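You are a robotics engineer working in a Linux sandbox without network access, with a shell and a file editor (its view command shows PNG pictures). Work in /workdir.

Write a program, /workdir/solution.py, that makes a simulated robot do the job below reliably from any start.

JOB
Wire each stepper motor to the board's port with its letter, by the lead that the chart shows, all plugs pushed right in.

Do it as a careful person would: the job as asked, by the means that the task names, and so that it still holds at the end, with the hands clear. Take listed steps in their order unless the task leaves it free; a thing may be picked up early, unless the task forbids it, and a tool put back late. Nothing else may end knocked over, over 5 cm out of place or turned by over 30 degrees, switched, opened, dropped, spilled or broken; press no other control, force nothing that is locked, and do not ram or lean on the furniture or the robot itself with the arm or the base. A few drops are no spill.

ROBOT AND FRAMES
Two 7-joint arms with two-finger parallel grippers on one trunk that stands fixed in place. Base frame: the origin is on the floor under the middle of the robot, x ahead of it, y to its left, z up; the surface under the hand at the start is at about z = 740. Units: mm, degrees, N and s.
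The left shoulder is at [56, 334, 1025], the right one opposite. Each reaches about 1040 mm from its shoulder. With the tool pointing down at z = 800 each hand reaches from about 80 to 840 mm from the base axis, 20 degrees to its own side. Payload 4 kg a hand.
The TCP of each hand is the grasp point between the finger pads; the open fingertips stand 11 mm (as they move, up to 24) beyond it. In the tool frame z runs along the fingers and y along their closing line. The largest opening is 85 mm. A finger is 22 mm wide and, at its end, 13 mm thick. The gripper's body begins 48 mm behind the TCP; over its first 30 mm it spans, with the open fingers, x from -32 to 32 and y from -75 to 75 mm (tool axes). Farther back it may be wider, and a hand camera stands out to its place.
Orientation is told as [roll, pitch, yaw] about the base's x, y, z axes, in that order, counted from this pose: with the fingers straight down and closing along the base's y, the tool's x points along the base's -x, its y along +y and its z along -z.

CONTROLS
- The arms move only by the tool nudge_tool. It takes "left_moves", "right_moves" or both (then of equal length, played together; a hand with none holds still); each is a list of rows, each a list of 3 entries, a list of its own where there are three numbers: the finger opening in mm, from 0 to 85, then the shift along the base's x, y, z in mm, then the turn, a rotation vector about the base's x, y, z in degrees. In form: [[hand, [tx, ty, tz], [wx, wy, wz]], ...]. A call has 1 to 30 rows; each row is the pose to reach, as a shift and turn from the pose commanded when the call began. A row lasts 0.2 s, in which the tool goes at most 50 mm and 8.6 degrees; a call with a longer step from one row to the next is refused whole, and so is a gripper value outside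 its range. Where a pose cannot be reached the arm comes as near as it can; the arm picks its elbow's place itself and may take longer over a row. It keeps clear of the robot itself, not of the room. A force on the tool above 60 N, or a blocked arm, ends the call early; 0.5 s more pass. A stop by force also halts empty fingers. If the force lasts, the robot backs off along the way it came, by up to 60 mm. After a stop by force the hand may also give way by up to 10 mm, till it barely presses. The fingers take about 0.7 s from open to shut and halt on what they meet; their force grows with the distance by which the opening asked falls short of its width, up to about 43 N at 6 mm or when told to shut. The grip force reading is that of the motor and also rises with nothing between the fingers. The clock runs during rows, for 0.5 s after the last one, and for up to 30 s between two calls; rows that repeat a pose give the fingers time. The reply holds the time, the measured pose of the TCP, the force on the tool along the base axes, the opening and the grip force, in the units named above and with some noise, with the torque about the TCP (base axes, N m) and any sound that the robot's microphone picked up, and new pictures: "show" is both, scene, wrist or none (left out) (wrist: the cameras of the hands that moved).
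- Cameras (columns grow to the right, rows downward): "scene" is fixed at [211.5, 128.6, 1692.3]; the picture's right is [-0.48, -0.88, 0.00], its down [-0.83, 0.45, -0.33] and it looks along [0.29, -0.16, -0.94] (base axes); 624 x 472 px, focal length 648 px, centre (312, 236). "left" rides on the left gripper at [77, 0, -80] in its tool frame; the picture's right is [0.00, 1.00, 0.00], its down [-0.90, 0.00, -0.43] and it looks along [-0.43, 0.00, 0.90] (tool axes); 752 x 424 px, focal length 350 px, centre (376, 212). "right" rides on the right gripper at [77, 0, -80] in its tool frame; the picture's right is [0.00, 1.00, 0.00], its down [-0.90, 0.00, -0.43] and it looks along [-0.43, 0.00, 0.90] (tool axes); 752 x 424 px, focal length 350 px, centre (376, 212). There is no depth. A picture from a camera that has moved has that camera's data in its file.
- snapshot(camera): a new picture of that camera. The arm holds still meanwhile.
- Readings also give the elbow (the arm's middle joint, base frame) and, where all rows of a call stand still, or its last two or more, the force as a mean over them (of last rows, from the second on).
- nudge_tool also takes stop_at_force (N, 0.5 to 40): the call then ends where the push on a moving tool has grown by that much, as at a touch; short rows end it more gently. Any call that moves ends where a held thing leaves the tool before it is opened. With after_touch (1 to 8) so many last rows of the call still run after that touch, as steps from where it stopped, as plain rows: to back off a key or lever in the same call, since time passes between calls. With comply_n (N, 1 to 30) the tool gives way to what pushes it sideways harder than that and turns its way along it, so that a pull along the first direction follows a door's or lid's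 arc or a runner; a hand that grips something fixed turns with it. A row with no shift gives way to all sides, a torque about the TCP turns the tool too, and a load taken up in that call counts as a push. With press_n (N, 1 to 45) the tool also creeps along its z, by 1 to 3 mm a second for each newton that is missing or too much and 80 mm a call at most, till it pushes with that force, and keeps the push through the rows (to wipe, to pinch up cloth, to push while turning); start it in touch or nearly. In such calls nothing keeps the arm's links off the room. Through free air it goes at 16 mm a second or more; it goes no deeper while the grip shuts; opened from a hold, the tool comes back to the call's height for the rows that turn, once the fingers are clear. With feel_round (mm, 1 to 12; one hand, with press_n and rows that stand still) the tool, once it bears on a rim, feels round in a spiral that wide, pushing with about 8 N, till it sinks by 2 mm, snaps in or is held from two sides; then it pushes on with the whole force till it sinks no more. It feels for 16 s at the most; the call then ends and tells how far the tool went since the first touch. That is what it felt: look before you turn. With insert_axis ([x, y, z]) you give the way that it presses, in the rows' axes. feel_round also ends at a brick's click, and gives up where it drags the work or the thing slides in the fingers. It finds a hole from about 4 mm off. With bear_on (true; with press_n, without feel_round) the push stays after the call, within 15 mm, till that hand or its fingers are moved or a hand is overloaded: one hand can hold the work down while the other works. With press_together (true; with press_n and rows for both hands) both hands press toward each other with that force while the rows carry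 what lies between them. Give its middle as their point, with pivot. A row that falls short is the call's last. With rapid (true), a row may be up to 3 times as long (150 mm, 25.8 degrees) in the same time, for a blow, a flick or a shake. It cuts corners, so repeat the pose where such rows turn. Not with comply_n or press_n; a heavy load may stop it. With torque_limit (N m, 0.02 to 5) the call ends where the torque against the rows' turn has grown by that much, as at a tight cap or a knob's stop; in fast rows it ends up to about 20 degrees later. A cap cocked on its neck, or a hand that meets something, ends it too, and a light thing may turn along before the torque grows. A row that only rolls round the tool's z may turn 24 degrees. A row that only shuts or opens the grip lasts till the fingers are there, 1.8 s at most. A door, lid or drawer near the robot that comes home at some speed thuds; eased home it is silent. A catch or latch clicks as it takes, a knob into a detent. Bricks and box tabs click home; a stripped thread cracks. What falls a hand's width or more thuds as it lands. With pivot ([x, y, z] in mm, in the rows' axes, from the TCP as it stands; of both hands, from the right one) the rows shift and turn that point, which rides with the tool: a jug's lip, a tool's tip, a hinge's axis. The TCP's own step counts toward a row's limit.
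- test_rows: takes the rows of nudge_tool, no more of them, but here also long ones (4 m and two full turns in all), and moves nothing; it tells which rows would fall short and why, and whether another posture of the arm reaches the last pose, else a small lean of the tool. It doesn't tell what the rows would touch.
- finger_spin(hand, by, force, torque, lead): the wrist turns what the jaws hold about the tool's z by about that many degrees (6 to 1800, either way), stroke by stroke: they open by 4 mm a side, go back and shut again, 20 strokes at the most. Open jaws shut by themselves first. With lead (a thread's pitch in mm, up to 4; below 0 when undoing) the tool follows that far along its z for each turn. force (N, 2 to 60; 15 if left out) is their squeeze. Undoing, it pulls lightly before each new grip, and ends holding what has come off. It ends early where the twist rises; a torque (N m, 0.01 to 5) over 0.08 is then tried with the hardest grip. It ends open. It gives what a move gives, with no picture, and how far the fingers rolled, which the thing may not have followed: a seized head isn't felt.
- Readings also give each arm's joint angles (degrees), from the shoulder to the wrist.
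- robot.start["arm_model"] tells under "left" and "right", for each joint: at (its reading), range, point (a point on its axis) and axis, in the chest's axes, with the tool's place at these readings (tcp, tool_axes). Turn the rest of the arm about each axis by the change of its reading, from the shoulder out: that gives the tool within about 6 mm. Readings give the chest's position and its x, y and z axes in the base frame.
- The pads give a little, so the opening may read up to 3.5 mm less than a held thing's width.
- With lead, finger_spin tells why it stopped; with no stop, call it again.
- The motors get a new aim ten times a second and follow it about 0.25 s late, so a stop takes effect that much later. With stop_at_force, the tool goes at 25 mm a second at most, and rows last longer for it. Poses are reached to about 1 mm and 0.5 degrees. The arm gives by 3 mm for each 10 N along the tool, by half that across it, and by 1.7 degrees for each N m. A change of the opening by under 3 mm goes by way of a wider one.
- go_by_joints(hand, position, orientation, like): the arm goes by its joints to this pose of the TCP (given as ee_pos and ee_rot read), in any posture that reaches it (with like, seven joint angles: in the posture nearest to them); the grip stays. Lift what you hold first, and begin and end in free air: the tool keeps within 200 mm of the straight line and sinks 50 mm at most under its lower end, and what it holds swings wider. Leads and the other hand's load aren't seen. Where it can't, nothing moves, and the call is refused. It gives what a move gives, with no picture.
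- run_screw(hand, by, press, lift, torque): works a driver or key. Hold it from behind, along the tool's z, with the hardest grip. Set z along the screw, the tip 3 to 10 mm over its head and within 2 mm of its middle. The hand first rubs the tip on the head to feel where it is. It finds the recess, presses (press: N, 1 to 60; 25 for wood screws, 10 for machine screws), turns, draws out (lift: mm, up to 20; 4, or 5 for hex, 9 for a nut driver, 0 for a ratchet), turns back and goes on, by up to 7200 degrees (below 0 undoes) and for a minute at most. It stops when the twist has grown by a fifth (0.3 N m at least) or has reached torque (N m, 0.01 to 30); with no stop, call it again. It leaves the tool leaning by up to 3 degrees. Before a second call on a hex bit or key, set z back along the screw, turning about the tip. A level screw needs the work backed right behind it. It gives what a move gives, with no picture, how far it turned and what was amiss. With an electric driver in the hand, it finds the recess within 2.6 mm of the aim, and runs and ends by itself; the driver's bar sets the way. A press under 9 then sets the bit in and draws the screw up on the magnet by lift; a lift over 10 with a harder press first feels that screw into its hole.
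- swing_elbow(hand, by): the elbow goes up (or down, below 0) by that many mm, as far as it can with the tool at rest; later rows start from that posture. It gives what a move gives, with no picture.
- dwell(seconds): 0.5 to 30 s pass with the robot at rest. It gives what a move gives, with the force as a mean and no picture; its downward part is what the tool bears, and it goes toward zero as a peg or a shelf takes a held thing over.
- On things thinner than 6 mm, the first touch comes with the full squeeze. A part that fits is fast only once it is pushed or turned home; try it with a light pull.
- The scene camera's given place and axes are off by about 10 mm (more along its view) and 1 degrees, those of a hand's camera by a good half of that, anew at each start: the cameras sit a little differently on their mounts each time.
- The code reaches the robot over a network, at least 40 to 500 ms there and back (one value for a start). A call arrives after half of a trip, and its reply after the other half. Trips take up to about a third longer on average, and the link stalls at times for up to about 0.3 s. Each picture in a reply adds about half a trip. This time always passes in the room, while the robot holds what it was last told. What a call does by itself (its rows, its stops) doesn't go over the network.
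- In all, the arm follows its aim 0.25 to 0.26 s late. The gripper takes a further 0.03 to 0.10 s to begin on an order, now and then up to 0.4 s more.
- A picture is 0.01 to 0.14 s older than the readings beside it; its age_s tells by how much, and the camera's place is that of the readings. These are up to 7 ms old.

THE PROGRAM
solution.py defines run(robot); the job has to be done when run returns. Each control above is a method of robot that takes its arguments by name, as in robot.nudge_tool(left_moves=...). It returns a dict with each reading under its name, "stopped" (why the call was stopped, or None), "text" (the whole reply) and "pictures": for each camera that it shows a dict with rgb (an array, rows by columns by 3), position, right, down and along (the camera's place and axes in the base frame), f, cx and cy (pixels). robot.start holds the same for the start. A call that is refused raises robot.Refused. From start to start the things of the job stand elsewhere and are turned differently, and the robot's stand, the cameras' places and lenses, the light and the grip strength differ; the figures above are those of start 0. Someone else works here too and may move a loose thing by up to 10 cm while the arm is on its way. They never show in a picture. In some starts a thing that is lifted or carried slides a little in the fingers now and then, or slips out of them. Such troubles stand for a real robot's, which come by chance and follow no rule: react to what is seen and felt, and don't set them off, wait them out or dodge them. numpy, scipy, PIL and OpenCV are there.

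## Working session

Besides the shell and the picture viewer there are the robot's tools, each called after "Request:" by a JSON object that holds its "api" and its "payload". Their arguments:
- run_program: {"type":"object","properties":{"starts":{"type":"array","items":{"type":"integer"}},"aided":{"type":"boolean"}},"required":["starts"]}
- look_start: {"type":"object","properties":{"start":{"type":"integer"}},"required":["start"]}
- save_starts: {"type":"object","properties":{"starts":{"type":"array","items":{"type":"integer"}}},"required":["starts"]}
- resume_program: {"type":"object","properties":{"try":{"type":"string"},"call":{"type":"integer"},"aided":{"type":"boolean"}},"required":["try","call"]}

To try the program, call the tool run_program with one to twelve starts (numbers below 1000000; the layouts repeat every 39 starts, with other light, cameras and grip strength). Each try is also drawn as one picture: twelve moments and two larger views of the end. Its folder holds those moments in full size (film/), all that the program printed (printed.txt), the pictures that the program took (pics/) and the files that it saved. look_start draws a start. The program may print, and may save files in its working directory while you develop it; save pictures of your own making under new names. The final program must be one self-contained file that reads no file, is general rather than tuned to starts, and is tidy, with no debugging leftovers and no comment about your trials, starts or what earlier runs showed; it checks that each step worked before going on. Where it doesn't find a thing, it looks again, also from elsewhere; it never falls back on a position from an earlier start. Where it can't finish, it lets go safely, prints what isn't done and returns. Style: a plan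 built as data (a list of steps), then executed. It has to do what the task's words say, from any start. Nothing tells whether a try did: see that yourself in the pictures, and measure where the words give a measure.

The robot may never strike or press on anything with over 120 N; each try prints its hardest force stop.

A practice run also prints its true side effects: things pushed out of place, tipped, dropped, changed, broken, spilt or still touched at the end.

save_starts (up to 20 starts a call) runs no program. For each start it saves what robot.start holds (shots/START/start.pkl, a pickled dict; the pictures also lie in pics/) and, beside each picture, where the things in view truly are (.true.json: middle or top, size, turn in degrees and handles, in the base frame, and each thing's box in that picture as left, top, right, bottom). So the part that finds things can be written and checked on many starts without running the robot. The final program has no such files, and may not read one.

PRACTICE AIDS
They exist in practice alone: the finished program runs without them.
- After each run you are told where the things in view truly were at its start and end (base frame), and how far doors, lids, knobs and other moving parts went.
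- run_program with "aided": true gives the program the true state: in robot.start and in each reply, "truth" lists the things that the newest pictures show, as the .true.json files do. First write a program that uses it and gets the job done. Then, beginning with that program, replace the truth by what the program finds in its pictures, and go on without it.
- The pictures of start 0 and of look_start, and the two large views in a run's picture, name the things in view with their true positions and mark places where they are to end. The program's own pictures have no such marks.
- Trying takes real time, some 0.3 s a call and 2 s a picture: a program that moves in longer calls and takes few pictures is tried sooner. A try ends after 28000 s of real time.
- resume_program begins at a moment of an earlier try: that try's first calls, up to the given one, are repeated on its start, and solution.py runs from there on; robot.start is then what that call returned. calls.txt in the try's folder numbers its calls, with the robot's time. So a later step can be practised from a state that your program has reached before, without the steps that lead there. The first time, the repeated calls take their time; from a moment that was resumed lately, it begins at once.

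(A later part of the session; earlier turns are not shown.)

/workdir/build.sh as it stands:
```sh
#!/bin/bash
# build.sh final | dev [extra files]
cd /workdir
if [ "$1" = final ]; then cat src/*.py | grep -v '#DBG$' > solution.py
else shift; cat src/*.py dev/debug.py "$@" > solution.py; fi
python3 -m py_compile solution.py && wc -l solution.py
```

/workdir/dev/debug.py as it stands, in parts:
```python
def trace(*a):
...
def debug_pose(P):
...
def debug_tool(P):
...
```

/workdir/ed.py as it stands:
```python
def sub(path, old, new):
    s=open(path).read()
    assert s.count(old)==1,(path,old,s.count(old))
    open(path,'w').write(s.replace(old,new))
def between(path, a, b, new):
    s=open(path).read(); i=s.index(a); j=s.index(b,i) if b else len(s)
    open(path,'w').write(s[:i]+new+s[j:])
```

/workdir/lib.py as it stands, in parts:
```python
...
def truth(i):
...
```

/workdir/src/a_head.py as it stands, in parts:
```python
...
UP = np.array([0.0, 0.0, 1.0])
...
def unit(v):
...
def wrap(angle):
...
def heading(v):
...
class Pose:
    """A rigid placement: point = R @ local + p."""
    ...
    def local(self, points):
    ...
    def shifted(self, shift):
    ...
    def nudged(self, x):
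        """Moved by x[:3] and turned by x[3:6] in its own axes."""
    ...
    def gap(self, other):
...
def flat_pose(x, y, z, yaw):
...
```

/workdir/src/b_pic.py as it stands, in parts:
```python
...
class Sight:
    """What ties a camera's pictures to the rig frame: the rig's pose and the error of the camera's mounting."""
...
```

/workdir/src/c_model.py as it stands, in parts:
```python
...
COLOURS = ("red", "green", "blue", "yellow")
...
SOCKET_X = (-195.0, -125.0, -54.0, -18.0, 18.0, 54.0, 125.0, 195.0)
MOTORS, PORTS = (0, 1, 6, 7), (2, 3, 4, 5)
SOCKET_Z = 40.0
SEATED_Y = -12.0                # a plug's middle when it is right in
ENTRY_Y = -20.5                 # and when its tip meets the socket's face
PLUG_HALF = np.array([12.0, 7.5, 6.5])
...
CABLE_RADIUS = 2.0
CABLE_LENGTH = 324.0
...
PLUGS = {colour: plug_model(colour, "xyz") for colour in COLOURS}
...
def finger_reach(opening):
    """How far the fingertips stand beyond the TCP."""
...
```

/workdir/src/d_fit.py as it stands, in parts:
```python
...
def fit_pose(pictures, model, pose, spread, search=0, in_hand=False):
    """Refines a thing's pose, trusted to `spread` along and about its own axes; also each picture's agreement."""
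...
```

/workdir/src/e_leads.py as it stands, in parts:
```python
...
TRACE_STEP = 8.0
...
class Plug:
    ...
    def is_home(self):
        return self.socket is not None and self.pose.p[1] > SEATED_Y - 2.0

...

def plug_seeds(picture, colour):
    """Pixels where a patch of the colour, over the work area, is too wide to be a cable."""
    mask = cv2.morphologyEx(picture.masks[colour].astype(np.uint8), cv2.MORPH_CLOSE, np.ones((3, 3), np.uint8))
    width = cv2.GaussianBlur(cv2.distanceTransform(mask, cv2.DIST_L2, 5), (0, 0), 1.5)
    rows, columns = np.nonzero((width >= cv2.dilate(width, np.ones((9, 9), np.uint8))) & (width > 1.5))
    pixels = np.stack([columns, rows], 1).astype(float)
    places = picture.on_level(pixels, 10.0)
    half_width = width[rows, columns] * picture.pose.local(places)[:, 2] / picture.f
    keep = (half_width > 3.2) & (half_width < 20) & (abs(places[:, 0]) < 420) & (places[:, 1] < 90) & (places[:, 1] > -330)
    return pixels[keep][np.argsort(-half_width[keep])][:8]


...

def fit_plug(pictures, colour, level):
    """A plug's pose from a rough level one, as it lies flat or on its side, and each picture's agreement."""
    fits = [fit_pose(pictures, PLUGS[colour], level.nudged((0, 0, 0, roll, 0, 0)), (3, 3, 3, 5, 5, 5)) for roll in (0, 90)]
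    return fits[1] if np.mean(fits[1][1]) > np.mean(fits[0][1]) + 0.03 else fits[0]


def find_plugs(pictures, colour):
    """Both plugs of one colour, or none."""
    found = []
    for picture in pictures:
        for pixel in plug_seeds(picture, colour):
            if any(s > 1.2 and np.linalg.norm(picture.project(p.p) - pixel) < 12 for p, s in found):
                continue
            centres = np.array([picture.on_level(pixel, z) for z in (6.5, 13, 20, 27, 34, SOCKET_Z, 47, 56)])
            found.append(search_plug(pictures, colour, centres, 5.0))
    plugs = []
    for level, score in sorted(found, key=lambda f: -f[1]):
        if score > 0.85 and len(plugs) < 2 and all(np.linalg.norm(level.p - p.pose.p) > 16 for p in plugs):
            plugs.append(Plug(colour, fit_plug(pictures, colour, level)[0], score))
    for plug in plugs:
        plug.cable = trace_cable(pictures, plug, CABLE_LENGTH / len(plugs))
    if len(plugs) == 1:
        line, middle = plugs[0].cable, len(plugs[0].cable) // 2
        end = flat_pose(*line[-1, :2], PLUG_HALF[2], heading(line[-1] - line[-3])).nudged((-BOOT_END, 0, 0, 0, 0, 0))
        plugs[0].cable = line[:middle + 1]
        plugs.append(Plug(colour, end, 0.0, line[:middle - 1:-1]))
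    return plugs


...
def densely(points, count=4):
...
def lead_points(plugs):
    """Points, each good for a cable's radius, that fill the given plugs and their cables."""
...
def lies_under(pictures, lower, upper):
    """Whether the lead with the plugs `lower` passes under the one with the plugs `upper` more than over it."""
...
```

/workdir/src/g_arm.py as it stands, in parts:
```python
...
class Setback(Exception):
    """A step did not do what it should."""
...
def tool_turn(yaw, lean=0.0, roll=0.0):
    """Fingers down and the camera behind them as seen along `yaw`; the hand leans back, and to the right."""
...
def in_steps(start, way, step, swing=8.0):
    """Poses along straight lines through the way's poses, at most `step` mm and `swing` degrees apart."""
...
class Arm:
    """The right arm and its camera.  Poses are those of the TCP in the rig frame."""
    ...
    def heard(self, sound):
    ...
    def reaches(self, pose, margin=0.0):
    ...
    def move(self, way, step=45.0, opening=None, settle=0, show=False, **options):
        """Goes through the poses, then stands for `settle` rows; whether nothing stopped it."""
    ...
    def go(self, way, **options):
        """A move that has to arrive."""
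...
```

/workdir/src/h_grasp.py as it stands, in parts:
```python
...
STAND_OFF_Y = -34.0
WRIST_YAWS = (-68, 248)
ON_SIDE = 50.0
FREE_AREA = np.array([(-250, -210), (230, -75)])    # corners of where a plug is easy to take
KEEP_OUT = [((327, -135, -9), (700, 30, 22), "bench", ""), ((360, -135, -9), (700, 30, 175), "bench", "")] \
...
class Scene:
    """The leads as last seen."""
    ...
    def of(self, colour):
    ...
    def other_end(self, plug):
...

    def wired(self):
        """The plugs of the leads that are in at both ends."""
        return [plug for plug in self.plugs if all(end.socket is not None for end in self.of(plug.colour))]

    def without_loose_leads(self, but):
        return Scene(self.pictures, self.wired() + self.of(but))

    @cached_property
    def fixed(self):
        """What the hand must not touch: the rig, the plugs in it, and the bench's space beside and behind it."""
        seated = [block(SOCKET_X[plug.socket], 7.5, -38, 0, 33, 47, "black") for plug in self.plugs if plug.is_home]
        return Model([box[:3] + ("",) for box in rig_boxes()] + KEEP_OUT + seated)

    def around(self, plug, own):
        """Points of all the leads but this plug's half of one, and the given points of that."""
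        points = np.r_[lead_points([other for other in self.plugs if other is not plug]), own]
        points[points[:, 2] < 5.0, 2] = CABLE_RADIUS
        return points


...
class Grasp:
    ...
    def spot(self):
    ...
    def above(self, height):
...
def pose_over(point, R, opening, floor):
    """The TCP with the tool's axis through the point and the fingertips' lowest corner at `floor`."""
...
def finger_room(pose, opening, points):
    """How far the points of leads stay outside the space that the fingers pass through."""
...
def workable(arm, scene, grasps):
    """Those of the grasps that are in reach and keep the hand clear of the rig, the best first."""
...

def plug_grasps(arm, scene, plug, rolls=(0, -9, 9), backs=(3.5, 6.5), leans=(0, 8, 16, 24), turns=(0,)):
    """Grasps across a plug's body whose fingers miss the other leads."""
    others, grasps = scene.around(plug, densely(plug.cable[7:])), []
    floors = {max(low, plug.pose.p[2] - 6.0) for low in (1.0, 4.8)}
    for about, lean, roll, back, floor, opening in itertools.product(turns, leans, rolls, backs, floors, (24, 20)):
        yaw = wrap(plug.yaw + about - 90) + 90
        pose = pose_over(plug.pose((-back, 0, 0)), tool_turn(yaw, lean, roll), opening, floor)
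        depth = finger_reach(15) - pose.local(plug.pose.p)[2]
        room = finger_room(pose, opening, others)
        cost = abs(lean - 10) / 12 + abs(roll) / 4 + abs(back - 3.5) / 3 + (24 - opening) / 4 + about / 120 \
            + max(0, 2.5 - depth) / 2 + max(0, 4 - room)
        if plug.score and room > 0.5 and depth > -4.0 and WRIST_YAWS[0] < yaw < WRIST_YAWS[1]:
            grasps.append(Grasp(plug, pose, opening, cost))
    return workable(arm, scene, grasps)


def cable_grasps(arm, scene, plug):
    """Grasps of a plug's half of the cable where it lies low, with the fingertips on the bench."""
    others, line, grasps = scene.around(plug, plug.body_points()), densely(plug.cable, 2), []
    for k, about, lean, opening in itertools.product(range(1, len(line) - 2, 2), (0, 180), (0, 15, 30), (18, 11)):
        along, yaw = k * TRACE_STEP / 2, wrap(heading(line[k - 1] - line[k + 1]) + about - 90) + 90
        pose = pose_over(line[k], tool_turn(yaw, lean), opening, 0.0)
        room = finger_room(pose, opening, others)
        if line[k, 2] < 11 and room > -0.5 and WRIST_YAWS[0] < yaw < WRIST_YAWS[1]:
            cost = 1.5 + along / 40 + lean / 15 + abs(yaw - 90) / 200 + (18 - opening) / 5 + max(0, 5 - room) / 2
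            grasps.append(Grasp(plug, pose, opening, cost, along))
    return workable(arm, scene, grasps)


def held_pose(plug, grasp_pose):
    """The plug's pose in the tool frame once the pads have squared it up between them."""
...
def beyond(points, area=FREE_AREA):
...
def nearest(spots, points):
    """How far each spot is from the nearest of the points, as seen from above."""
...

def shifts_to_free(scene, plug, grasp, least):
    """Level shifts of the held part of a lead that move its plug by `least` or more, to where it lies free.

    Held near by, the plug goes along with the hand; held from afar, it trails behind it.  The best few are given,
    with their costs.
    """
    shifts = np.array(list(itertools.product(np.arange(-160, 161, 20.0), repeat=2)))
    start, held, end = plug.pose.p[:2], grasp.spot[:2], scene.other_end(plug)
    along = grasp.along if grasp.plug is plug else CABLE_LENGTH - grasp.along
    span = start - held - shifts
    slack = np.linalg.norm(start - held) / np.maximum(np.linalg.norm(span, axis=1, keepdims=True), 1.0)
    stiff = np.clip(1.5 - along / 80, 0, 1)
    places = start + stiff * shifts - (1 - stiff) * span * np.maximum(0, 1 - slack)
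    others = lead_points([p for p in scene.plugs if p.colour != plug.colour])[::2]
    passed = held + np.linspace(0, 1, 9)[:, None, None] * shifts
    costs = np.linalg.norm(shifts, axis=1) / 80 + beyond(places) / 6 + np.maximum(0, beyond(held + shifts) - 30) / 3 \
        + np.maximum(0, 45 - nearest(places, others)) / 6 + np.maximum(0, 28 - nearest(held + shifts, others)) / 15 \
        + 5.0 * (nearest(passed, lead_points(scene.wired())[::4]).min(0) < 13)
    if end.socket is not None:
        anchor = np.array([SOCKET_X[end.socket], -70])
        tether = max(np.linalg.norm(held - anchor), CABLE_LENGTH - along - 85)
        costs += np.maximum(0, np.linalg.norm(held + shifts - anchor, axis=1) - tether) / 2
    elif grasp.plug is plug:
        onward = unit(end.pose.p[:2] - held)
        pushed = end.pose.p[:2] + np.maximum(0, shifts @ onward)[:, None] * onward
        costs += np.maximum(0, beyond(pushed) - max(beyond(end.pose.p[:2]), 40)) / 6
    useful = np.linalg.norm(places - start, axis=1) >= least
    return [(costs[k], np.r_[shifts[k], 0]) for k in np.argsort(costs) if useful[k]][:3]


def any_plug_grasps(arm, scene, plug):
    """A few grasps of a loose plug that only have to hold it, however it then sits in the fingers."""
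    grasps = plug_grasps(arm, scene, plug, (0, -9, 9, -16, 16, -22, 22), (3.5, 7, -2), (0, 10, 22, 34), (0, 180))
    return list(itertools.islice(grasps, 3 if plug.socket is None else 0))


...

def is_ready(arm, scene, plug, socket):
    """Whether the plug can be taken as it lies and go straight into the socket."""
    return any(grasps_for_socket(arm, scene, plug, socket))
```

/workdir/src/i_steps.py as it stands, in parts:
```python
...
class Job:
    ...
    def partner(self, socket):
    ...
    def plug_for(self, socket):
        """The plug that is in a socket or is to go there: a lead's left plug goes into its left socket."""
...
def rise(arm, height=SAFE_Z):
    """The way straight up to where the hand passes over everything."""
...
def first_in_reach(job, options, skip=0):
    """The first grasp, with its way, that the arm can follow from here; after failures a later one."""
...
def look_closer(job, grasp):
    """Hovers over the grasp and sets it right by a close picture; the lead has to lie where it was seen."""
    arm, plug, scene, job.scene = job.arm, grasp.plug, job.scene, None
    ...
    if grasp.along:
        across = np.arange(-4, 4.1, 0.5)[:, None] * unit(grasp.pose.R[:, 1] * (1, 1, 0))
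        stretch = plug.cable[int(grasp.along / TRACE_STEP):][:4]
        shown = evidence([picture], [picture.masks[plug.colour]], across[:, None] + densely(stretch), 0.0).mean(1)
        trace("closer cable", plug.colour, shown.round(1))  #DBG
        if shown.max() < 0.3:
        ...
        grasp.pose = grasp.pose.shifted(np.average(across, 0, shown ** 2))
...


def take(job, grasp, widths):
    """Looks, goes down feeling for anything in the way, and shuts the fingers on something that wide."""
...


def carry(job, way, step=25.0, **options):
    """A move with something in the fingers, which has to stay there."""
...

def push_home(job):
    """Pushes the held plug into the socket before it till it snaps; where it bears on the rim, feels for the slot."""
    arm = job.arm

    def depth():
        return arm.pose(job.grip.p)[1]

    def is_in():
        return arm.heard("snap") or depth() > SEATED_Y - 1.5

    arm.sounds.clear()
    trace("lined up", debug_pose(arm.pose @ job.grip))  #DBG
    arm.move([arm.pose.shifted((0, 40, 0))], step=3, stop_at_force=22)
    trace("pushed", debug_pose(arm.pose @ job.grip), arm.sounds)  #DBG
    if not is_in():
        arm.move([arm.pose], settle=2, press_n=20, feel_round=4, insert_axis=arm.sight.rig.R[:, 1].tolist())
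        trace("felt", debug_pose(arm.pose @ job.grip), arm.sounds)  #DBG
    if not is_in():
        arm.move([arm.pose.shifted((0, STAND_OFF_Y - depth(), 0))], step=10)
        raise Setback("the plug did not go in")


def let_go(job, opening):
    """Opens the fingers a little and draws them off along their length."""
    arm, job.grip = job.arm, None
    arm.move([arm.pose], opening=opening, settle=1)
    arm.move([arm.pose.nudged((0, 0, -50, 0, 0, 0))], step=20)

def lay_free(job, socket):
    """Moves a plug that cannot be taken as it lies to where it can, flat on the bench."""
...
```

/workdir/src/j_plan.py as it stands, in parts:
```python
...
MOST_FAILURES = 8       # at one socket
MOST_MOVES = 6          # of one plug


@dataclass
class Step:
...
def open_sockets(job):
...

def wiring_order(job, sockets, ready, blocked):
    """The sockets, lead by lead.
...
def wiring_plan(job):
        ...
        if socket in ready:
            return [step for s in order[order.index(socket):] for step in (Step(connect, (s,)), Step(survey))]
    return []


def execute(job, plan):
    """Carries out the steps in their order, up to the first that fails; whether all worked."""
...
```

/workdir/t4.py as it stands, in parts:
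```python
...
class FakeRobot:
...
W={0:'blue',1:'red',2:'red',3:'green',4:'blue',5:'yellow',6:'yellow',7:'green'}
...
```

```bash
cd /workdir && cat > e1.py <<'E'
from ed import *
sub('src/c_model.py','''SOCKET_Z = 40.0
''','''SOCKET_Z = 40.0
BENCH_CORNER = np.array([-300.0, -257.0])   # its left and its front edge
''')
# leads
sub('src/e_leads.py','''return self.socket is not None and self.pose.p[1] > SEATED_Y - 2.0''','''return self.socket is not None and self.pose.p[1] > SEATED_Y - 1.5''')
sub('src/e_leads.py','''def plug_seeds(picture, colour):''','''def overhang(points):
    """How far points lie beyond the bench's edge; below zero on the bench."""
    return (BENCH_CORNER - points[..., :2]).max(-1)


def plug_seeds(picture, colour):''')
sub('src/e_leads.py','''(half_width < 20) & (abs(places[:, 0]) < 420) & (places[:, 1] < 90) & (places[:, 1] > -330)''',
'''(half_width < 20) & (overhang(places) < 5) & (places[:, 0] < 460) & (places[:, 1] < 110)''')
between('src/e_leads.py','def fit_plug(','def find_plugs','''def fit_plug(pictures, colour, level):
    """A plug's pose from a rough level one: in a socket, flat or on its side."""
    socket = Plug(colour, level, 1.0).socket
    if socket is not None:
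        in_line = flat_pose(SOCKET_X[socket], level.p[1], SOCKET_Z, 90)
        return fit_pose(pictures, PLUGS[colour], in_line, (3, 0.3, 0.1, 1, 1, 3))[0]
    fits = [fit_pose(pictures, PLUGS[colour], level.nudged((0, 0, 0, roll, 0, 0)), (3, 3, 3, 5, 5, 5)) for roll in (0, 90)]
    return fits[int(np.mean(fits[1][1]) > np.mean(fits[0][1]) + 0.03)][0]


''')
sub('src/e_leads.py','''        if score > 0.85 and len(plugs) < 2 and all(np.linalg.norm(level.p - p.pose.p) > 16 for p in plugs):
            plugs.append(Plug(colour, fit_plug(pictures, colour, level)[0], score))''',
'''        apart = all(np.linalg.norm(level.p - p.pose.p) > 16 for p in plugs)
        if score > 0.85 and overhang(level.p) < 0 and apart and len(plugs) < 2:
            plugs.append(Plug(colour, fit_plug(pictures, colour, level), score))''')
# grasps
sub('src/h_grasp.py','FREE_AREA = np.array([(-250, -210), (230, -75)])','FREE_AREA = np.array([(-250, -205), (275, -75)])')
between('src/h_grasp.py','def plug_grasps(','def cable_grasps','''def plug_grasps(arm, scene, plug, backs=(3.5, 6.5), leans=(0, 8, 16, 24), turns=(0,)):
    """Grasps across a plug's body whose fingers miss the other leads, and whose pads both get a bite on it."""
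    others, grasps = scene.around(plug, densely(plug.cable[7:])), []
    floors = {max(low, plug.pose.p[2] - 6.0) for low in (1.0, 4.8)}
    for about, lean, roll, back, floor, opening in itertools.product(turns, leans, (0, -9, 9), backs, floors, (24, 20)):
        yaw = wrap(plug.yaw + about - 90) + 90
        pose = pose_over(plug.pose((-back, 0, 0)), tool_turn(yaw, lean, roll), opening, floor)
        pads = [pose((11, side * PLUG_HALF[1], finger_reach(15)))[2] for side in (-1, 1)]
        bite, room = plug.pose.p[2] + PLUG_HALF[2] - max(pads), finger_room(pose, opening, others)
        cost = abs(lean - 10) / 12 + abs(roll) / 4 + abs(back - 3.5) / 3 + (24 - opening) / 4 + about / 120 \\
            + max(0, 10 - bite) / 2 + max(0, 4 - room)
        if plug.score and room > 0.5 and bite > 4.0 and WRIST_YAWS[0] < yaw < WRIST_YAWS[1]:
            grasps.append(Grasp(plug, pose, opening, cost))
    return workable(arm, scene, grasps)


''')
sub('src/h_grasp.py','plug_grasps(arm, scene, plug, (0, -9, 9, -16, 16, -22, 22), (3.5, 7, -2), (0, 10, 22, 34), (0, 180))','plug_grasps(arm, scene, plug, (3.5, 7, -2), (0, 10, 22, 34), (0, 180))')
between('src/h_grasp.py','def shifts_to_free(','def any_plug_grasps','''def stays_on_bench(scene, grasp, shifts):
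    """For each shift of a held lead: whether the part that goes with the hand, or is pushed ahead, keeps off the edge."""
    points, held = lead_points(scene.of(grasp.plug.colour))[::3, :2], grasp.spot[:2]
    goes = (np.linalg.norm(points - held, axis=1) < 130) | (shifts @ (points - held).T > 0)
    moved = points + np.where(goes, 1.0, 0.3)[..., None] * shifts[:, None]
    return np.all(overhang(moved) < np.maximum(overhang(points) + 1, -25), 1)


def shifts_to_free(scene, plug, grasp, least):
    """Level shifts of the held part of a lead that move its plug by `least` or more, to where it lies free.

    Held near by, the plug goes along with the hand; held from afar, it trails behind it.  The best few are given,
    with their costs.
    """
    shifts = np.array(list(itertools.product(np.arange(-160, 161, 20.0), repeat=2)))
    start, held, end = plug.pose.p[:2], grasp.spot[:2], scene.other_end(plug)
    along = grasp.along if grasp.plug is plug else CABLE_LENGTH - grasp.along
    span = start - held - shifts
    slack = np.linalg.norm(start - held) / np.maximum(np.linalg.norm(span, axis=1, keepdims=True), 1.0)
    stiff = np.clip(1.5 - along / 80, 0, 1)
    places = start + stiff * shifts - (1 - stiff) * span * np.maximum(0, 1 - slack)
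    others = lead_points([p for p in scene.plugs if p.colour != plug.colour])[::2]
    passed = held + np.linspace(0, 1, 9)[:, None, None] * shifts
    costs = np.linalg.norm(shifts, axis=1) / 80 + beyond(places) / 6 + np.maximum(0, beyond(held + shifts) - 30) / 3 \\
        + np.maximum(0, 45 - nearest(places, others)) / 6 + np.maximum(0, 28 - nearest(held + shifts, others)) / 15 \\
        + 5.0 * (nearest(passed, lead_points(scene.wired())[::4]).min(0) < 13)
    if end.socket is not None:
        anchor = np.array([SOCKET_X[end.socket], -70])
        tether = max(np.linalg.norm(held - anchor), CABLE_LENGTH - along - 85)
        costs += np.maximum(0, np.linalg.norm(held + shifts - anchor, axis=1) - tether) / 2
    elif grasp.plug is plug:
        onward = unit(end.pose.p[:2] - held)
        push = np.maximum(0, shifts @ onward)
        costs += push / 50 + np.maximum(0, beyond(end.pose.p[:2] + push[:, None] * onward) - max(beyond(end.pose.p[:2]), 20)) / 6
    useful = (np.linalg.norm(places - start, axis=1) >= least) & stays_on_bench(scene, grasp, shifts)
    return [(costs[k], np.r_[shifts[k], 0]) for k in np.argsort(costs) if useful[k]][:3]


''')
sub('src/h_grasp.py','def is_ready(','''def rakes(arm, scene, plug):
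    """Ways to draw a plug off the rig's plank: the shut fingers go down behind its cable and slide outward."""
    (x, y, _), grasps = plug.pose.p, []
    if plug.socket is not None or not -52 < y < 0 or abs(x) > 265:
        return
    points, line = lead_points(scene.plugs), densely(plug.cable, 2)
    points[:, 2] = np.where(points[:, 2] < 6.0, CABLE_RADIUS, points[:, 2])
    for k, lean, behind in itertools.product(range(3, 30, 2), (12, 20, 30, 40), (7.0, 5.5, 4.0)):
        R, stretch = tool_turn(90, lean), line[k - 3:k + 4]
        pose = Pose(np.array([line[k, 0], stretch[:, 1].max() + behind, 0]) - R @ (11, 0, finger_reach(0)), R)
        room = finger_room(pose, 0, points)
        if line[k, 2] < 12 and room > -0.5 and np.ptp(stretch[:, 1]) < 14:
            grasps.append(Grasp(plug, pose, 0, abs(k - 7) / 10 + lean / 20 + max(0, 3 - room), k * TRACE_STEP / 2))
    for grasp in workable(arm, scene, grasps):
        way = [grasp.pose.shifted((0, -np.clip(y + 68, 30, 55), 0))]
        if arm.reaches(way[0]) and all(finger_room(pose, 0, lead_points(scene.wired())) > 0 for pose in in_steps(grasp.pose, way, 8)):
            yield grasp, way


def is_ready(''')
# steps
sub('src/i_steps.py','''        across = np.arange(-4, 4.1, 0.5)[:, None] * unit(grasp.pose.R[:, 1] * (1, 1, 0))
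        stretch = plug.cable[int(grasp.along / TRACE_STEP):][:4]
''','''        stretch = plug.cable[int(grasp.along / TRACE_STEP):][:4]
        across = np.arange(-4, 4.1, 0.5)[:, None] * unit(np.cross(UP, stretch[-1] - stretch[0]))
''')
between('src/i_steps.py','def take(','def carry','''def go_down(job, grasp):
    """Looks, then goes down feeling for anything in the way: to the bench for a cable, to the right height for a plug."""
    arm = job.arm
    trace("grasp", grasp.plug.colour, debug_tool(grasp.pose), grasp.opening, grasp.along, round(grasp.cost, 2))  #DBG
    look_closer(job, grasp)
    arm.go([grasp.above(24)], step=20)
    untouched = arm.move([grasp.above(-1.5 if grasp.along else 0)], step=5, stop_at_force=6)
    if untouched and not grasp.along and arm.pose.gap(grasp.pose)[0] > 1.2:
        arm.move([grasp.pose], settle=1, stop_at_force=6)
    trace("down", (arm.pose.p - grasp.pose.p).round(1))  #DBG
    if arm.pose.gap(grasp.pose)[0] > 4.5:
        raise Setback("the fingers met something on the way down")


def take(job, grasp, widths):
    """Goes down to a grasp and shuts the fingers on something that wide."""
    arm = job.arm
    go_down(job, grasp)
    arm.move([arm.pose], opening=0, settle=2)
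    if not widths[0] < arm.width < widths[1]:
        raise Setback(f"the fingers shut to {arm.width} mm")
    job.grip = Pose((0, 0, finger_reach(15))) if grasp.along else held_pose(grasp.plug, arm.pose)


''')
between('src/i_steps.py','def push_home(','def let_go','''def push_home(job):
    """Pushes the held plug into the socket till it snaps, feeling for the slot if need be, and presses it right in."""
    arm = job.arm
    inward = arm.sight.rig.R[:, 1].tolist()

    def depth():
        return arm.pose(job.grip.p)[1]

    def is_in():
        return arm.heard("snap") or depth() > SEATED_Y - 1.5

    arm.sounds.clear()
    trace("lined up", debug_pose(arm.pose @ job.grip))  #DBG
    arm.move([arm.pose.shifted((0, 40, 0))], step=3, stop_at_force=22)
    trace("pushed", debug_pose(arm.pose @ job.grip), arm.sounds)  #DBG
    if not is_in():
        arm.move([arm.pose], settle=2, press_n=20, feel_round=4, insert_axis=inward)
        trace("felt", debug_pose(arm.pose @ job.grip), arm.sounds)  #DBG
    if not is_in():
        arm.move([arm.pose.shifted((0, STAND_OFF_Y - depth(), 0))], step=10)
        raise Setback("the plug did not go in")
    arm.move([arm.pose], settle=3, press_n=15, insert_axis=inward)
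    trace("seated", debug_pose(arm.pose @ job.grip), arm.sounds)  #DBG


''')
sub('src/i_steps.py','def lay_free(','''def rake_out(job, socket):
    """Draws a plug that lies too near the rig for the fingers away from it."""
    arm = job.arm
    grasp, way = first_in_reach(job, rakes(arm, job.scene, job.plug_for(socket)), job.failures[socket])
    go_down(job, grasp)
    job.moves[socket] += 1
    if not arm.move([arm.pose.shifted((way[0].p - grasp.pose.p) * (1, 1, 0))], step=5, stop_at_force=12):
        raise Setback("the lead does not come away from the rig")
    arm.go([arm.pose.shifted((0, 4, 6))] + rise(arm, 100), step=20)


def lay_free(''')
# plan
between('src/j_plan.py','def wiring_order(','def execute(','''def loop_between(first, second):
    """The outline, seen from above, in which a lead hangs between two sockets."""
    middle, half = (SOCKET_X[first] + SOCKET_X[second]) / 2, abs(SOCKET_X[first] - SOCKET_X[second]) / 2
    angles = np.linspace(0, np.pi, 25)
    across, out = np.sign(np.cos(angles)) * abs(np.cos(angles)) ** 0.8, np.sin(angles).clip(0) ** 0.8
    outline = np.c_[middle + half * across, -33 - min(140, 208 - half) * out]
    return np.r_[[(middle + half, 200)], outline, [(middle - half, 200)]].astype(np.float32)


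def depth_in(loop, points):
    """How far points lie inside a loop; below zero outside it."""
    return np.array([cv2.pointPolygonTest(loop, (float(x), float(y)), True) for x, y in points[:, :2]])


def far_end_after(job, socket):
    """About where a lead's other plug will lie once the first is in this socket: the stiff cable pulls or pushes it."""
    anchor, side = np.array([SOCKET_X[socket], -60.0]), np.sign(job.partner(socket) - socket)
    span = job.plug_for(job.partner(socket)).pose.p[:2] - anchor
    if side * span[0] > 0 and np.linalg.norm(span) > FAR_END:
        return anchor + FAR_END * unit(span)
    return anchor + (side * np.sqrt(max(FAR_END ** 2 - span[1] ** 2, 0)), span[1])


def trouble(job, sockets, later):
    """How awkward it will be to wire one lead into these sockets, in this order, ahead of the `later` colours."""
    scene, colour = job.scene, job.wiring[sockets[0]]
    loops = [loop_between(s, job.partner(s)) for s, c in job.wiring.items() if c not in later | {colour} and s < job.partner(s)]
    over = [depth_in(loop, lead_points(scene.of(colour))[::4]).max() > 0 for loop in loops]
    places = [job.plug_for(sockets[0]).pose.p[:2]] + [far_end_after(job, sockets[0]) for _ in sockets[1:]]
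    cost = 2.0 * sum(scene.lies_under(colour, other) for other in later) + 0.3 * (sockets[0] in PORTS and len(sockets) > 1)
    for socket, place in zip(sockets, places):
        path = np.linspace(place, (SOCKET_X[socket], -62), 30)
        for loop, lies_over in zip(loops, over):
            depths = depth_in(loop, path)
            cost += np.interp(abs(depths[0]), (18, 45), (4, 0)) + lies_over * np.count_nonzero(np.diff(depths > 0))
    for place in places[1:]:
        loose = lead_points([plug for plug in scene.plugs if plug.colour in later])
        cost += np.interp(overhang(place), (-25, 5), (0, 8)) + 3.0 * (place[0] > 305 and place[1] > -150) \\
            + np.interp(nearest(place, loose), (12, 28), (1.2, 0)) + np.interp(place[1], (-60, -30), (0, 1.5))
    return cost


def wiring_order(job, sockets, ready):
    """The sockets, lead by lead, in the order in which wired leads get least in the way of the loose ones."""
    @lru_cache
    def best(colours, first):
        options = []
        for colour in colours:
            later = colours - {colour}
            rest, then = best(later, False) if later else (0.0, ())
            for order in itertools.permutations(s for s in sockets if job.wiring[s] == colour):
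                now = 2.0 * (order[0] not in ready) + 1.5 * len(order) + job.failures[order[0]] + job.moves[order[0]] / 2
                options.append((trouble(job, order, later) + first * now + rest, order + then))
        return min(options, default=(0.0, ()))

    trace("order", best(frozenset(job.wiring[socket] for socket in sockets), True), ready)  #DBG
    return list(best(frozenset(job.wiring[socket] for socket in sockets), True)[1])


def freeing_plan(job, socket):
    """The steps that move a socket's plug to where it is easier to take, if there are any."""
    plug, tries = job.plug_for(socket), job.moves[socket] + job.failures[socket]
    for action, moves, allowed in ((rake_out, rakes, tries % 3 < 2), (lay_free, moves_to_free, True), (rake_out, rakes, True)):
        if allowed and job.moves[socket] < MOST_MOVES and any(moves(job.arm, job.scene, plug)):
            return [Step(action, (socket,)), Step(survey)]
    return []


def wiring_plan(job):
    """The steps that are left, from the leads as they lie.

    Plugs that lie on their side or against the rig are laid free before anything else.  After that the plan begins
    with the first socket that can be worked on.
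    """
    arm, scene = job.arm, job.scene
    plugs = {s: job.plug_for(s) for s in open_sockets(job) if job.plug_for(s) and job.failures[s] < MOST_FAILURES}
    ready = {s for s, plug in plugs.items() if is_ready(arm, scene, plug, s)}
    order = wiring_order(job, list(plugs), ready)
    urgent = [s for s in order if s not in ready and job.moves[s] + job.failures[s] < 2
              and (plugs[s].roll > ON_SIDE or plugs[s].pose.p[1] > -60)
              and not is_ready(arm, scene.without_loose_leads(job.wiring[s]), plugs[s], s)]
    for socket in urgent + order:
        awkward = socket not in ready or job.failures[socket] > 2 * job.moves[socket] + 2
        if awkward and (plan := freeing_plan(job, socket)):
            return plan
        if socket in ready:
            return [Step(connect, (socket,)), Step(survey)]
    return []


''')
sub('src/j_plan.py','''MOST_MOVES = 6          # of one plug
''','''MOST_MOVES = 6          # of one plug
FAR_END = 290.0         # how far from a socket the other plug of a half-wired lead comes to lie
''')
E
python3 e1.py; grep -n "lies_under" src/*.py
```

```text
src/e_leads.py:153:def lies_under(pictures, lower, upper):
src/j_plan.py:52:    cost = 2.0 * sum(scene.lies_under(colour, other) for other in later) + 0.3 * (sockets[0] in PORTS and len(sockets) > 1)
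```

```bash
cd /workdir && cat > e2.py <<'E'
from ed import *
sub('src/j_plan.py','''            return [Step(connect, (socket,)), Step(survey)]
''','''            return [step for s in order[order.index(socket):] for step in (Step(connect, (s,)), Step(survey))]
''')
sub('src/j_plan.py','sum(scene.lies_under(colour, other) for other in later)','sum((colour, other) in scene.crossings for other in later)')
sub('src/h_grasp.py','''    @cached_property
    def fixed(self):''','''    @cached_property
    def crossings(self):
        """The pairs of colours of which the first lead lies under the second."""
        return {(a, b) for a, b in itertools.permutations(COLOURS, 2) if lies_under(self.pictures, self.of(a), self.of(b))}

    @cached_property
    def fixed(self):''')
E
python3 e2.py
cat > t13.py <<'E'
from t4 import *
rigs=pickle.load(open('rigs.pkl','rb'))
for i in [int(a) for a in sys.argv[1:]] or range(39):
    r=rigs[i]; R=flat_pose(r[0],r[1],740,r[2]); plugs=[]
    for c in COLOURS:
        q=[R.local(t['centre']) for t in truth(i) if t['name']==c+' plug']
        if len(q)<2: q.append(q[0]-(360,0,0))
        for a,b in (q,q[::-1]):
            P=flat_pose(*a[:2],6.5,heading(a-b)); s=P((-21,0,0)); m=(a+b)/2; line=np.linspace(s,m,21); line[2:,2]=2
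            plugs.append(Plug(c,P,1.7,line))
    arm=Arm(FakeRobot()); arm.sight=Sight(R); job=Job(arm); job.wiring=W; job.scene=Scene([],plugs); job.scene.crossings=set()
    import builtins; out=[]
    import lib; lib.trace=lambda *a: out.append(a)
    t=time.time(); plan=wiring_plan(job)
    o=[a for a in out if a[0]=='order'][0]
    print(i,round(o[1][0]-3,1),''.join(W[s][0]+str(s) for s in o[1][1]),'notready',''.join(str(s) for s in range(8) if s not in o[2]),plan[0].action.__name__[:4],plan[0].arguments[0],end=' | ')
E
python3 t13.py
```

```text
0 9.0 r1r2g3g7b0b4y5y6 notready  conn 1 | 1 9.4 y6y5b4b0r1r2g3g7 notready  conn 6 | 2 4.8 y6y5g7g3b0b4r1r2 notready 0 rake 0 | 3 5.4 y6y5r1r2b4b0g3g7 notready  conn 6 | 4 10.9 y6y5r1r2b4b0g3g7 notready  conn 6 | 5 9.0 r1r2y6y5b4b0g3g7 notready  conn 1 | 6 7.1 r1r2y6y5b4b0g3g7 notready 56 conn 1 | 7 9.0 g7g3b0b4y6y5r1r2 notready  conn 7 | 8 8.4 r1r2b0b4y6y5g3g7 notready 0 rake 0 | 9 13.4 y6y5r1r2g7g3b0b4 notready  conn 6 | 10 7.4 r1r2y6y5b0b4g7g3 notready 4 rake 4 | 11 5.1 r1r2y6y5b4b0g7g3 notready  conn 1 | 12 7.3 r1r2b4b0y5y6g3g7 notready 5 rake 5 | 13 6.0 b4b0y6y5r1r2g3g7 notready  conn 4 | 14 7.2 r1r2y6y5b4b0g7g3 notready  conn 1 | 15 7.3 r1r2y6y5b4b0g3g7 notready  conn 1 | 16 7.1 r1r2y6y5b4b0g3g7 notready 56 conn 1 | 17 7.5 r1r2y6y5b4b0g3g7 notready  conn 1 | 18 4.0 y5y6g7g3r1r2b4b0 notready 6 conn 5 | 19 5.6 y6y5r1r2b4b0g7g3 notready  conn 6 | 20 7.7 r1r2y6y5b0b4g3g7 notready 4 rake 4 | 21 4.1 y6y5r1r2b4b0g7g3 notready 5 lay_ 5 | 22 11.2 y6y5r1r2b4b0g3g7 notready  conn 6 | 23 5.7 y6y5r1r2b4b0g3g7 notready  conn 6 | 24 5.2 b4b0y6y5r1r2g7g3 notready  conn 4 | 25 10.4 g3g7r1r2y5y6b4b0 notready  conn 3 | 26 10.3 y6y5g7g3b0b4r1r2 notready  conn 6 | 27 7.5 y6y5b4b0g3g7r1r2 notready  conn 6 | 28 0.6 b0b4g3g7r1r2y6y5 notready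  conn 0 | 29 6.3 r1r2y6y5b4b0g3g7 notready  conn 1 | 30 7.3 y6y5r1r2b4b0g3g7 notready  conn 6 | 31 8.6 r1r2y6y5g3g7b0b4 notready 5 conn 1 | 32 11.0 r1r2b4b0y6y5g3g7 notready  conn 1 | 33 8.4 r1r2y6y5b0b4g3g7 notready  conn 1 | 34 9.2 y6y5r1r2b0b4g7g3 notready 024 rake 2 | 35 6.0 y6y5r1r2b4b0g3g7 notready 1 rake 1 | 36 9.3 r1r2y6y5b4b0g7g3 notready 4 rake 4 | 37 4.9 y6y5r1r2b4b0g3g7 notready 4 rake 4 | 38 5.6 r1r2y6y5b4b0g3g7 notready  conn 1 | 
```

```bash
cd /workdir && cat > e3.py <<'E'
from ed import *
between('src/j_plan.py','def loop_between(','def far_end_after(','''def loop_between(first, second):
    """The line, seen from above, in which a lead hangs from one socket to the other."""
    middle, half = (SOCKET_X[first] + SOCKET_X[second]) / 2, (SOCKET_X[first] - SOCKET_X[second]) / 2
    angles = np.linspace(0, np.pi, 21)
    across, out = np.sign(np.cos(angles)) * abs(np.cos(angles)) ** 0.8, np.sin(angles).clip(0) ** 0.8
    bow = np.c_[middle + half * across, -33 - min(140, 208 - abs(half)) * out]
    return densely(np.c_[np.r_[[(middle + half, 0)], bow, [(middle - half, 0)]], np.zeros(23)])[:, :2]


''')
between('src/j_plan.py','def trouble(','def wiring_order(','''def trouble(job, sockets, later):
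    """How awkward it will be to wire one lead into these sockets, in this order, ahead of the `later` colours.

    The leads wired by then may cover a plug, and a plug carried over one that its own cable passes under gets hooked
    round it, the worse the farther that takes the cable from its own loop.
    """
    scene, colour = job.scene, job.wiring[sockets[0]]
    loops = {s: loop_between(s, job.partner(s)) for s in job.wiring}
    strands = [loop[:len(loop) // 2 + 1] for s, loop in loops.items() if job.wiring[s] not in later | {colour}]
    lead, loose = lead_points(scene.of(colour)), lead_points([plug for plug in scene.plugs if plug.colour in later])
    places = [job.plug_for(sockets[0]).pose.p[:2]] + [far_end_after(job, sockets[0]) for _ in sockets[1:]]
    cost = 2.0 * sum((colour, other) in scene.crossings for other in later) + 0.5 * (sockets[0] in PORTS and len(sockets) > 1)
    for socket, place in zip(sockets, places):
        path = np.linspace(place, (SOCKET_X[socket], -62), 60)
        room = min([(abs(strand - place) - (13, 27)).max(1).min() for strand in strands], default=99)
        hooks = [strand for strand in strands if nearest(strand, lead).min() < 12 and nearest(strand, path).min() < 6]
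        cost += np.interp(room, (-5, 15), (3.5, 0)) + sum(0.3 + nearest(hook, loops[socket]).min() / 25 for hook in hooks)
    for place in places[1:]:
        cost += np.interp(overhang(place), (-25, 5), (0, 8)) + 3.0 * (place[0] > 305 and place[1] > -150) \\
            + np.interp(nearest(place, loose), (12, 28), (1.0, 0)) + np.interp(place[1], (-60, -30), (0, 1.5))
    return cost


''')
E
python3 e3.py; python3 t13.py
```

```text
0 17.5 r1r2y6y5g7g3b0b4 notready  conn 1 | 1 17.0 y6y5g7g3b0b4r1r2 notready  conn 6 | 2 3.6 y6y5g7g3b0b4r1r2 notready 0 rake 0 | 3 10.4 r1r2b4b0y5y6g3g7 notready  conn 1 | 4 11.9 r1r2b4b0y6y5g7g3 notready  conn 1 | 5 15.2 g7g3r1r2y6y5b0b4 notready  conn 7 | 6 6.0 r1r2b4b0y6y5g3g7 notready 56 conn 1 | 7 17.9 y6y5g7g3b0b4r1r2 notready  conn 6 | 8 9.0 r1r2b0b4y6y5g3g7 notready 0 rake 0 | 9 19.0 y6y5r1r2b0b4g7g3 notready  conn 6 | 10 8.1 r1r2y6y5b0b4g7g3 notready 4 rake 4 | 11 14.4 y6y5b0b4r1r2g7g3 notready  conn 6 | 12 8.9 r1r2b4b0y6y5g3g7 notready 5 rake 5 | 13 15.5 y6y5b0b4r1r2g3g7 notready  conn 6 | 14 15.3 y6y5b0b4r1r2g7g3 notready  conn 6 | 15 14.4 r1r2y5y6b0b4g3g7 notready  conn 1 | 16 15.3 b0b4r1r2y6y5g3g7 notready 56 conn 0 | 17 15.4 y6y5b0b4r1r2g3g7 notready  conn 6 | 18 5.7 y5y6g7g3b0b4r1r2 notready 6 conn 5 | 19 13.1 y6y5b0b4r1r2g7g3 notready  conn 6 | 20 14.7 r1r2y6y5b0b4g3g7 notready 4 rake 4 | 21 4.0 b0b4y6y5r1r2g7g3 notready 5 lay_ 5 | 22 18.0 y6y5g7g3r1r2b0b4 notready  conn 6 | 23 14.1 y6y5r1r2b0b4g3g7 notready  conn 6 | 24 4.6 y6y5b0b4r1r2g7g3 notready  conn 6 | 25 12.5 g3g7y6y5b0b4r1r2 notready  conn 3 | 26 16.8 y6y5g7g3b0b4r1r2 notready  conn 6 | 27 9.7 r1r2y6y5b0b4g3g7 notready  conn 1 | 28 1.9 b0b4g3g7r1r2y6y5 notready  conn 0 | 29 7.8 r1r2y6y5b0b4g3g7 notready  conn 1 | 30 17.0 y6y5b0b4r1r2g3g7 notready  conn 6 | 31 13.9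 y6y5g7g3b0b4r2r1 notready 5 conn 6 | 32 11.8 r1r2y6y5b0b4g3g7 notready  conn 1 | 33 15.1 r1r2y6y5b0b4g3g7 notready  conn 1 | 34 16.0 r1r2y6y5b0b4g3g7 notready 024 rake 2 | 35 14.5 y6y5r1r2b0b4g3g7 notready 1 rake 1 | 36 10.4 r1r2y6y5b0b4g7g3 notready 4 rake 4 | 37 6.3 y6y5b0b4r1r2g3g7 notready 4 rake 4 | 38 14.4 y6y5b0b4r1r2g3g7 notready  conn 6 | 
```

```bash
cd /workdir && cat >> t13.py <<'E'
    if len(sys.argv)>1:
        print()
        for seq in ((0,4),(6,5),(1,2),(7,3)),:
            later=frozenset(COLOURS)
            for o in seq:
                later=later-{W[o[0]]}; print(o,round(trouble(job,o,later),1),job.plug_for(o[0]).pose.p[:2].round(),far_end_after(job,o[0]).round(),round(trouble(job,o[::-1],later),1),far_end_after(job,o[1]).round())
E
python3 t13.py 0 14 33
```

```text
0 17.5 r1r2y6y5g7g3b0b4 notready  conn 1 | 
(0, 4) 0.0 [-189.  -54.] [ 95. -64.] 0.8 [-272.  -54.]
(6, 5) 11.5 [ 166. -170.] [-157. -127.] 10.0 [ 322. -170.]
(1, 2) 11.5 [-68. -49.] [ 158. -122.] 20.5 [-344.  -49.]
(7, 3) 9.6 [ 288. -197.] [ -84. -138.] 6.1 [ 247. -178.]
14 15.3 y6y5b0b4r1r2g7g3 notready  conn 6 | 
(0, 4) 0.4 [-178.  -76.] [ 95. -52.] 0.5 [-272.  -76.]
(6, 5) 11.5 [ 163. -110.] [-157. -127.] 12.0 [ 340. -110.]
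(1, 2) 11.2 [-182. -189.] [ 153. -143.] 19.7 [-314. -189.]
(7, 3) 2.0 [ 304. -154.] [ -60. -198.] 2.3 [ 260. -141.]
33 15.1 r1r2y6y5b0b4g3g7 notready  conn 1 | 
(0, 4) 0.0 [-215.  -58.] [ 95. -60.] 0.6 [-272.  -58.]
(6, 5) 11.6 [108. -95.] [-155. -136.] 11.5 [342. -95.]
(1, 2) 11.9 [-234.  -97.] [ 149. -155.] 23.9 [-342.  -97.]
(7, 3) 3.5 [ 159. -238.] [ -73. -170.] 2.2 [ 211. -238.]
```

```bash
cd /workdir && for d in runs/009_* runs/010_* runs/012_*; do echo -n "${d:5} "; grep -E "^STEP (conn|lay|rake)|^SETBACK" $d/log.txt | sed -E 's/STEP connect \((.),\)/\1/; s/STEP lay_free \((.),\)/L\1/; s/STEP rake_out \((.),\)/R\1/; s/SETBACK.*/!/' | tr '\n' ' '; echo; done
```

```text
009_start0 1 2 ! 0 4 7 3 ! 5 6 3 2 
009_start1 ! 
009_start14 0 4 6 
009_start28 0 4 6 5 1 2 7 
010_start12 6 5 0 4 L4 4 1 2 7 3 
010_start14 0 4 6 5 ! 5 1 2 7 3 
010_start18 0 4 6 1 2 6 L6 6 7 3 6 3 6 L6 6 L6 6 L5 5 4 5 L1 ! L1 ! L5 5 L5 5 ! 
010_start28 0 4 6 5 1 2 7 3 
010_start6 L6 6 5 L5 ! L5 ! 1 2 0 4 7 3 4 L4 4 5 L5 5 
010_start9 0 4 1 2 7 3 L3 3 6 5 L5 5 
012_start16 L6 ! L6 ! 0 4 1 2 7 3 L6 L5 L5 6 5 
012_start17 0 4 6 5 L5 L5 5 1 2 7 3 
012_start18 L6 6 5 0 4 1 2 7 3 L3 3 
012_start20 L4 L0 0 4 1 2 7 3 6 5 L5 5 
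012_start21 6 5 0 4 7 3 1 2 
012_start24 6 5 0 4 7 3 1 2 
012_start32 6 5 0 4 ! L4 4 7 3 1 ! 1 ! 1 ! L1 ! L1 ! 2 1 L1 L1 L1 L1 L1 L1 
012_start35 L1 4 0 6 5 L5 5 1 2 ! 2 7 3 
012_start36 L4 ! L4 ! 0 ! 0 ! L0 4 0 6 5 7 3 1 2 L5 5 
012_start6 L6 L5 L5 1 2 ! 2 0 4 6 7 3 
```

```bash
cd /workdir && cat > e4.py <<'E'
from ed import *
sub('src/j_plan.py','''        hooks = [strand for strand in strands if nearest(strand, lead).min() < 12 and nearest(strand, path).min() < 6]
        cost += np.interp(room, (-5, 15), (3.5, 0)) + sum(0.3 + nearest(hook, loops[socket]).min() / 25 for hook in hooks)
''','''        cost += np.interp(room, (-8, 12), (2.5, 0))
        for strand in strands:
            if nearest(strand, lead).min() < 12 and nearest(strand, path).min() < 6:
                hold = np.interp(place[1] - strand[-1, 1], (20, 90), (0.1, 1))
                cost += hold * (0.5 + nearest(strand, loops[socket]).min() / 25)
''')
sub('src/j_plan.py','''round it, the worse the farther that takes the cable from its own loop.''','''round it: the worse, the farther from that loop's tip and from where the cable is to hang.''')
E
python3 e4.py; python3 t13.py
```

```text
0 8.3 r1r2y5y6g7g3b0b4 notready  conn 1 | 1 14.4 r1r2y6y5b0b4g3g7 notready  conn 1 | 2 3.5 y6y5g7g3b0b4r1r2 notready 0 rake 0 | 3 5.1 r1r2y6y5b4b0g3g7 notready  conn 1 | 4 11.0 r1r2b4b0y6y5g3g7 notready  conn 1 | 5 4.9 y6y5g7g3r1r2b0b4 notready  conn 6 | 6 6.2 r1r2b4b0y6y5g3g7 notready 56 conn 1 | 7 6.5 g7g3b0b4y6y5r1r2 notready  conn 7 | 8 6.1 y6y5r1r2b0b4g7g3 notready 0 rake 0 | 9 8.0 y6y5r1r2b0b4g7g3 notready  conn 6 | 10 6.3 r1r2b4b0y6y5g7g3 notready 4 rake 4 | 11 2.6 y6y5b0b4r1r2g7g3 notready  conn 6 | 12 7.3 b4b0y6y5r1r2g3g7 notready 5 rake 5 | 13 6.0 b4b0y6y5r1r2g3g7 notready  conn 4 | 14 6.1 y6y5b0b4r1r2g7g3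 notready  conn 6 | 15 5.0 y6y5r1r2b0b4g3g7 notready  conn 6 | 16 10.3 b0b4y6y5r1r2g3g7 notready 56 conn 0 | 17 5.4 y6y5b0b4g7g3r1r2 notready  conn 6 | 18 2.4 y5y6g7g3r1r2b4b0 notready 6 conn 5 | 19 5.6 y6y5b0b4r1r2g7g3 notready  conn 6 | 20 5.5 y6y5r1r2b0b4g3g7 notready 4 rake 4 | 21 3.6 b0b4y6y5r1r2g7g3 notready 5 lay_ 5 | 22 17.9 y6y5g7g3r1r2b0b4 notready  conn 6 | 23 8.2 y6y5r1r2b0b4g3g7 notready  conn 6 | 24 3.8 b4b0y6y5r1r2g7g3 notready  conn 4 | 25 9.9 y6y5b0b4r1r2g7g3 notready  conn 6 | 26 6.7 y6y5g7g3b0b4r1r2 notready  conn 6 | 27 5.1 y6y5b0b4g3g7r1r2 notready  conn 6 | 28 0.9 b0b4g3g7r1r2y6y5 notready  conn 0 | 29 6.3 y6y5r1r2b0b4g3g7 notready  conn 6 | 30 10.7 y6y5b0b4r1r2g3g7 notready  conn 6 | 31 4.5 y6y5r1r2g3g7b0b4 notready 5 conn 6 | 32 11.1 r1r2b4b0y6y5g3g7 notready  conn 1 | 33 4.9 y6y5g7g3r1r2b0b4 notready  conn 6 | 34 9.4 r1r2y6y5b0b4g3g7 notready 024 rake 2 | 35 12.2 y6y5r1r2b0b4g3g7 notready 1 rake 1 | 36 6.7 r1r2y6y5b0b4g7g3 notready 4 rake 4 | 37 5.1 y6y5b0b4r1r2g3g7 notready 4 rake 4 | 38 4.5 y6y5b0b4r1r2g3g7 notready  conn 6 | 
```

```bash
cd /workdir && cat > e5.py <<'E'
from ed import *
sub('src/j_plan.py','''    for socket, place in zip(sockets, places):
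        path''','''    for socket, place, doubt in zip(sockets, places, (6, 25)):
        path''')
sub('src/j_plan.py','''        cost += np.interp(room, (-8, 12), (2.5, 0))
        for strand in strands:
            if nearest(strand, lead).min() < 12 and nearest(strand, path).min() < 6:
                hold = np.interp(place[1] - strand[-1, 1], (20, 90), (0.1, 1))
                cost += hold * (0.5 + nearest(strand, loops[socket]).min() / 25)
''','''        cost += np.interp(room, (-doubt, doubt), (1, 0)) * np.interp(place[1], (-120, -60), (2.5, 6))
        for strand in [strand for strand in strands if nearest(strand, lead).min() < 12]:
            hooked = nearest(strand, path).min() < 6
            hold = np.interp(place[1] - strand[-1, 1], (20, 90), (0.1, 1))
            cost += hold * (0.4 + hooked * (0.5 + nearest(strand, loops[socket]).min() / 25))
''')
E
python3 e5.py; python3 t13.py; ./build.sh dev
```

```text
0 9.5 b0b4r1r2y5y6g7g3 notready  conn 0 | 1 17.4 b0b4r1r2y6y5g3g7 notready  conn 0 | 2 6.3 g3g7b0b4y6y5r1r2 notready 0 rake 0 | 3 7.2 b4b0r1r2y5y6g3g7 notready  conn 4 | 4 14.5 b4b0r1r2y6y5g7g3 notready  conn 4 | 5 8.1 b0b4y6y5g7g3r1r2 notready  conn 0 | 6 9.0 r1r2b4b0y6y5g3g7 notready 56 conn 1 | 7 11.4 g7g3b0b4y6y5r1r2 notready  conn 7 | 8 9.8 y6y5b0b4r1r2g3g7 notready 0 rake 0 | 9 12.2 b0b4r1r2y6y5g7g3 notready  conn 0 | 10 8.7 b0b4r1r2y6y5g3g7 notready 4 rake 4 | 11 4.9 y6y5b4b0r1r2g7g3 notready  conn 6 | 12 9.1 b4b0y6y5r1r2g3g7 notready 5 rake 5 | 13 9.1 b4b0y6y5r1r2g3g7 notready  conn 4 | 14 7.7 b0b4y6y5r1r2g3g7 notready  conn 0 | 15 6.6 b0b4y6y5r1r2g3g7 notready  conn 0 | 16 13.8 b0b4y6y5r1r2g3g7 notready 56 conn 0 | 17 7.5 b0b4y6y5g7g3r1r2 notready  conn 0 | 18 3.7 g7g3b4b0y5y6r1r2 notready 6 conn 7 | 19 7.6 b0b4y6y5r1r2g7g3 notready  conn 0 |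 20 7.7 b0b4y6y5r1r2g3g7 notready 4 rake 4 | 21 6.0 b0b4y6y5g7g3r1r2 notready 5 lay_ 5 | 22 22.9 r1r2b4b0y6y5g7g3 notready  conn 1 | 23 12.2 b4b0y6y5r1r2g3g7 notready  conn 4 | 24 7.6 b4b0y6y5r1r2g7g3 notready  conn 4 | 25 12.2 b0b4y6y5r1r2g7g3 notready  conn 0 | 26 8.3 g7g3b0b4y6y5r1r2 notready  conn 7 | 27 6.6 b4b0y6y5g3g7r1r2 notready  conn 4 | 28 1.7 b0b4g3g7y6y5r1r2 notready  conn 0 | 29 11.3 y6y5r1r2b0b4g3g7 notready  conn 6 | 30 11.7 b0b4y6y5r1r2g3g7 notready  conn 0 | 31 6.5 b0b4y6y5r1r2g3g7 notready 5 conn 0 | 32 16.1 r1r2y6y5b4b0g3g7 notready  conn 1 | 33 8.0 b0b4y6y5r1r2g7g3 notready  conn 0 | 34 12.7 r1r2b0b4y6y5g3g7 notready 024 rake 2 | 35 16.5 y6y5r1r2b0b4g3g7 notready 1 rake 1 | 36 9.5 b0b4r1r2y6y5g7g3 notready 4 rake 4 | 37 5.7 b0b4y6y5r1r2g3g7 notready 4 rake 4 | 38 7.9 b0b4y6y5r1r2g3g7 notready  conn 0 | 1554 solution.py
```

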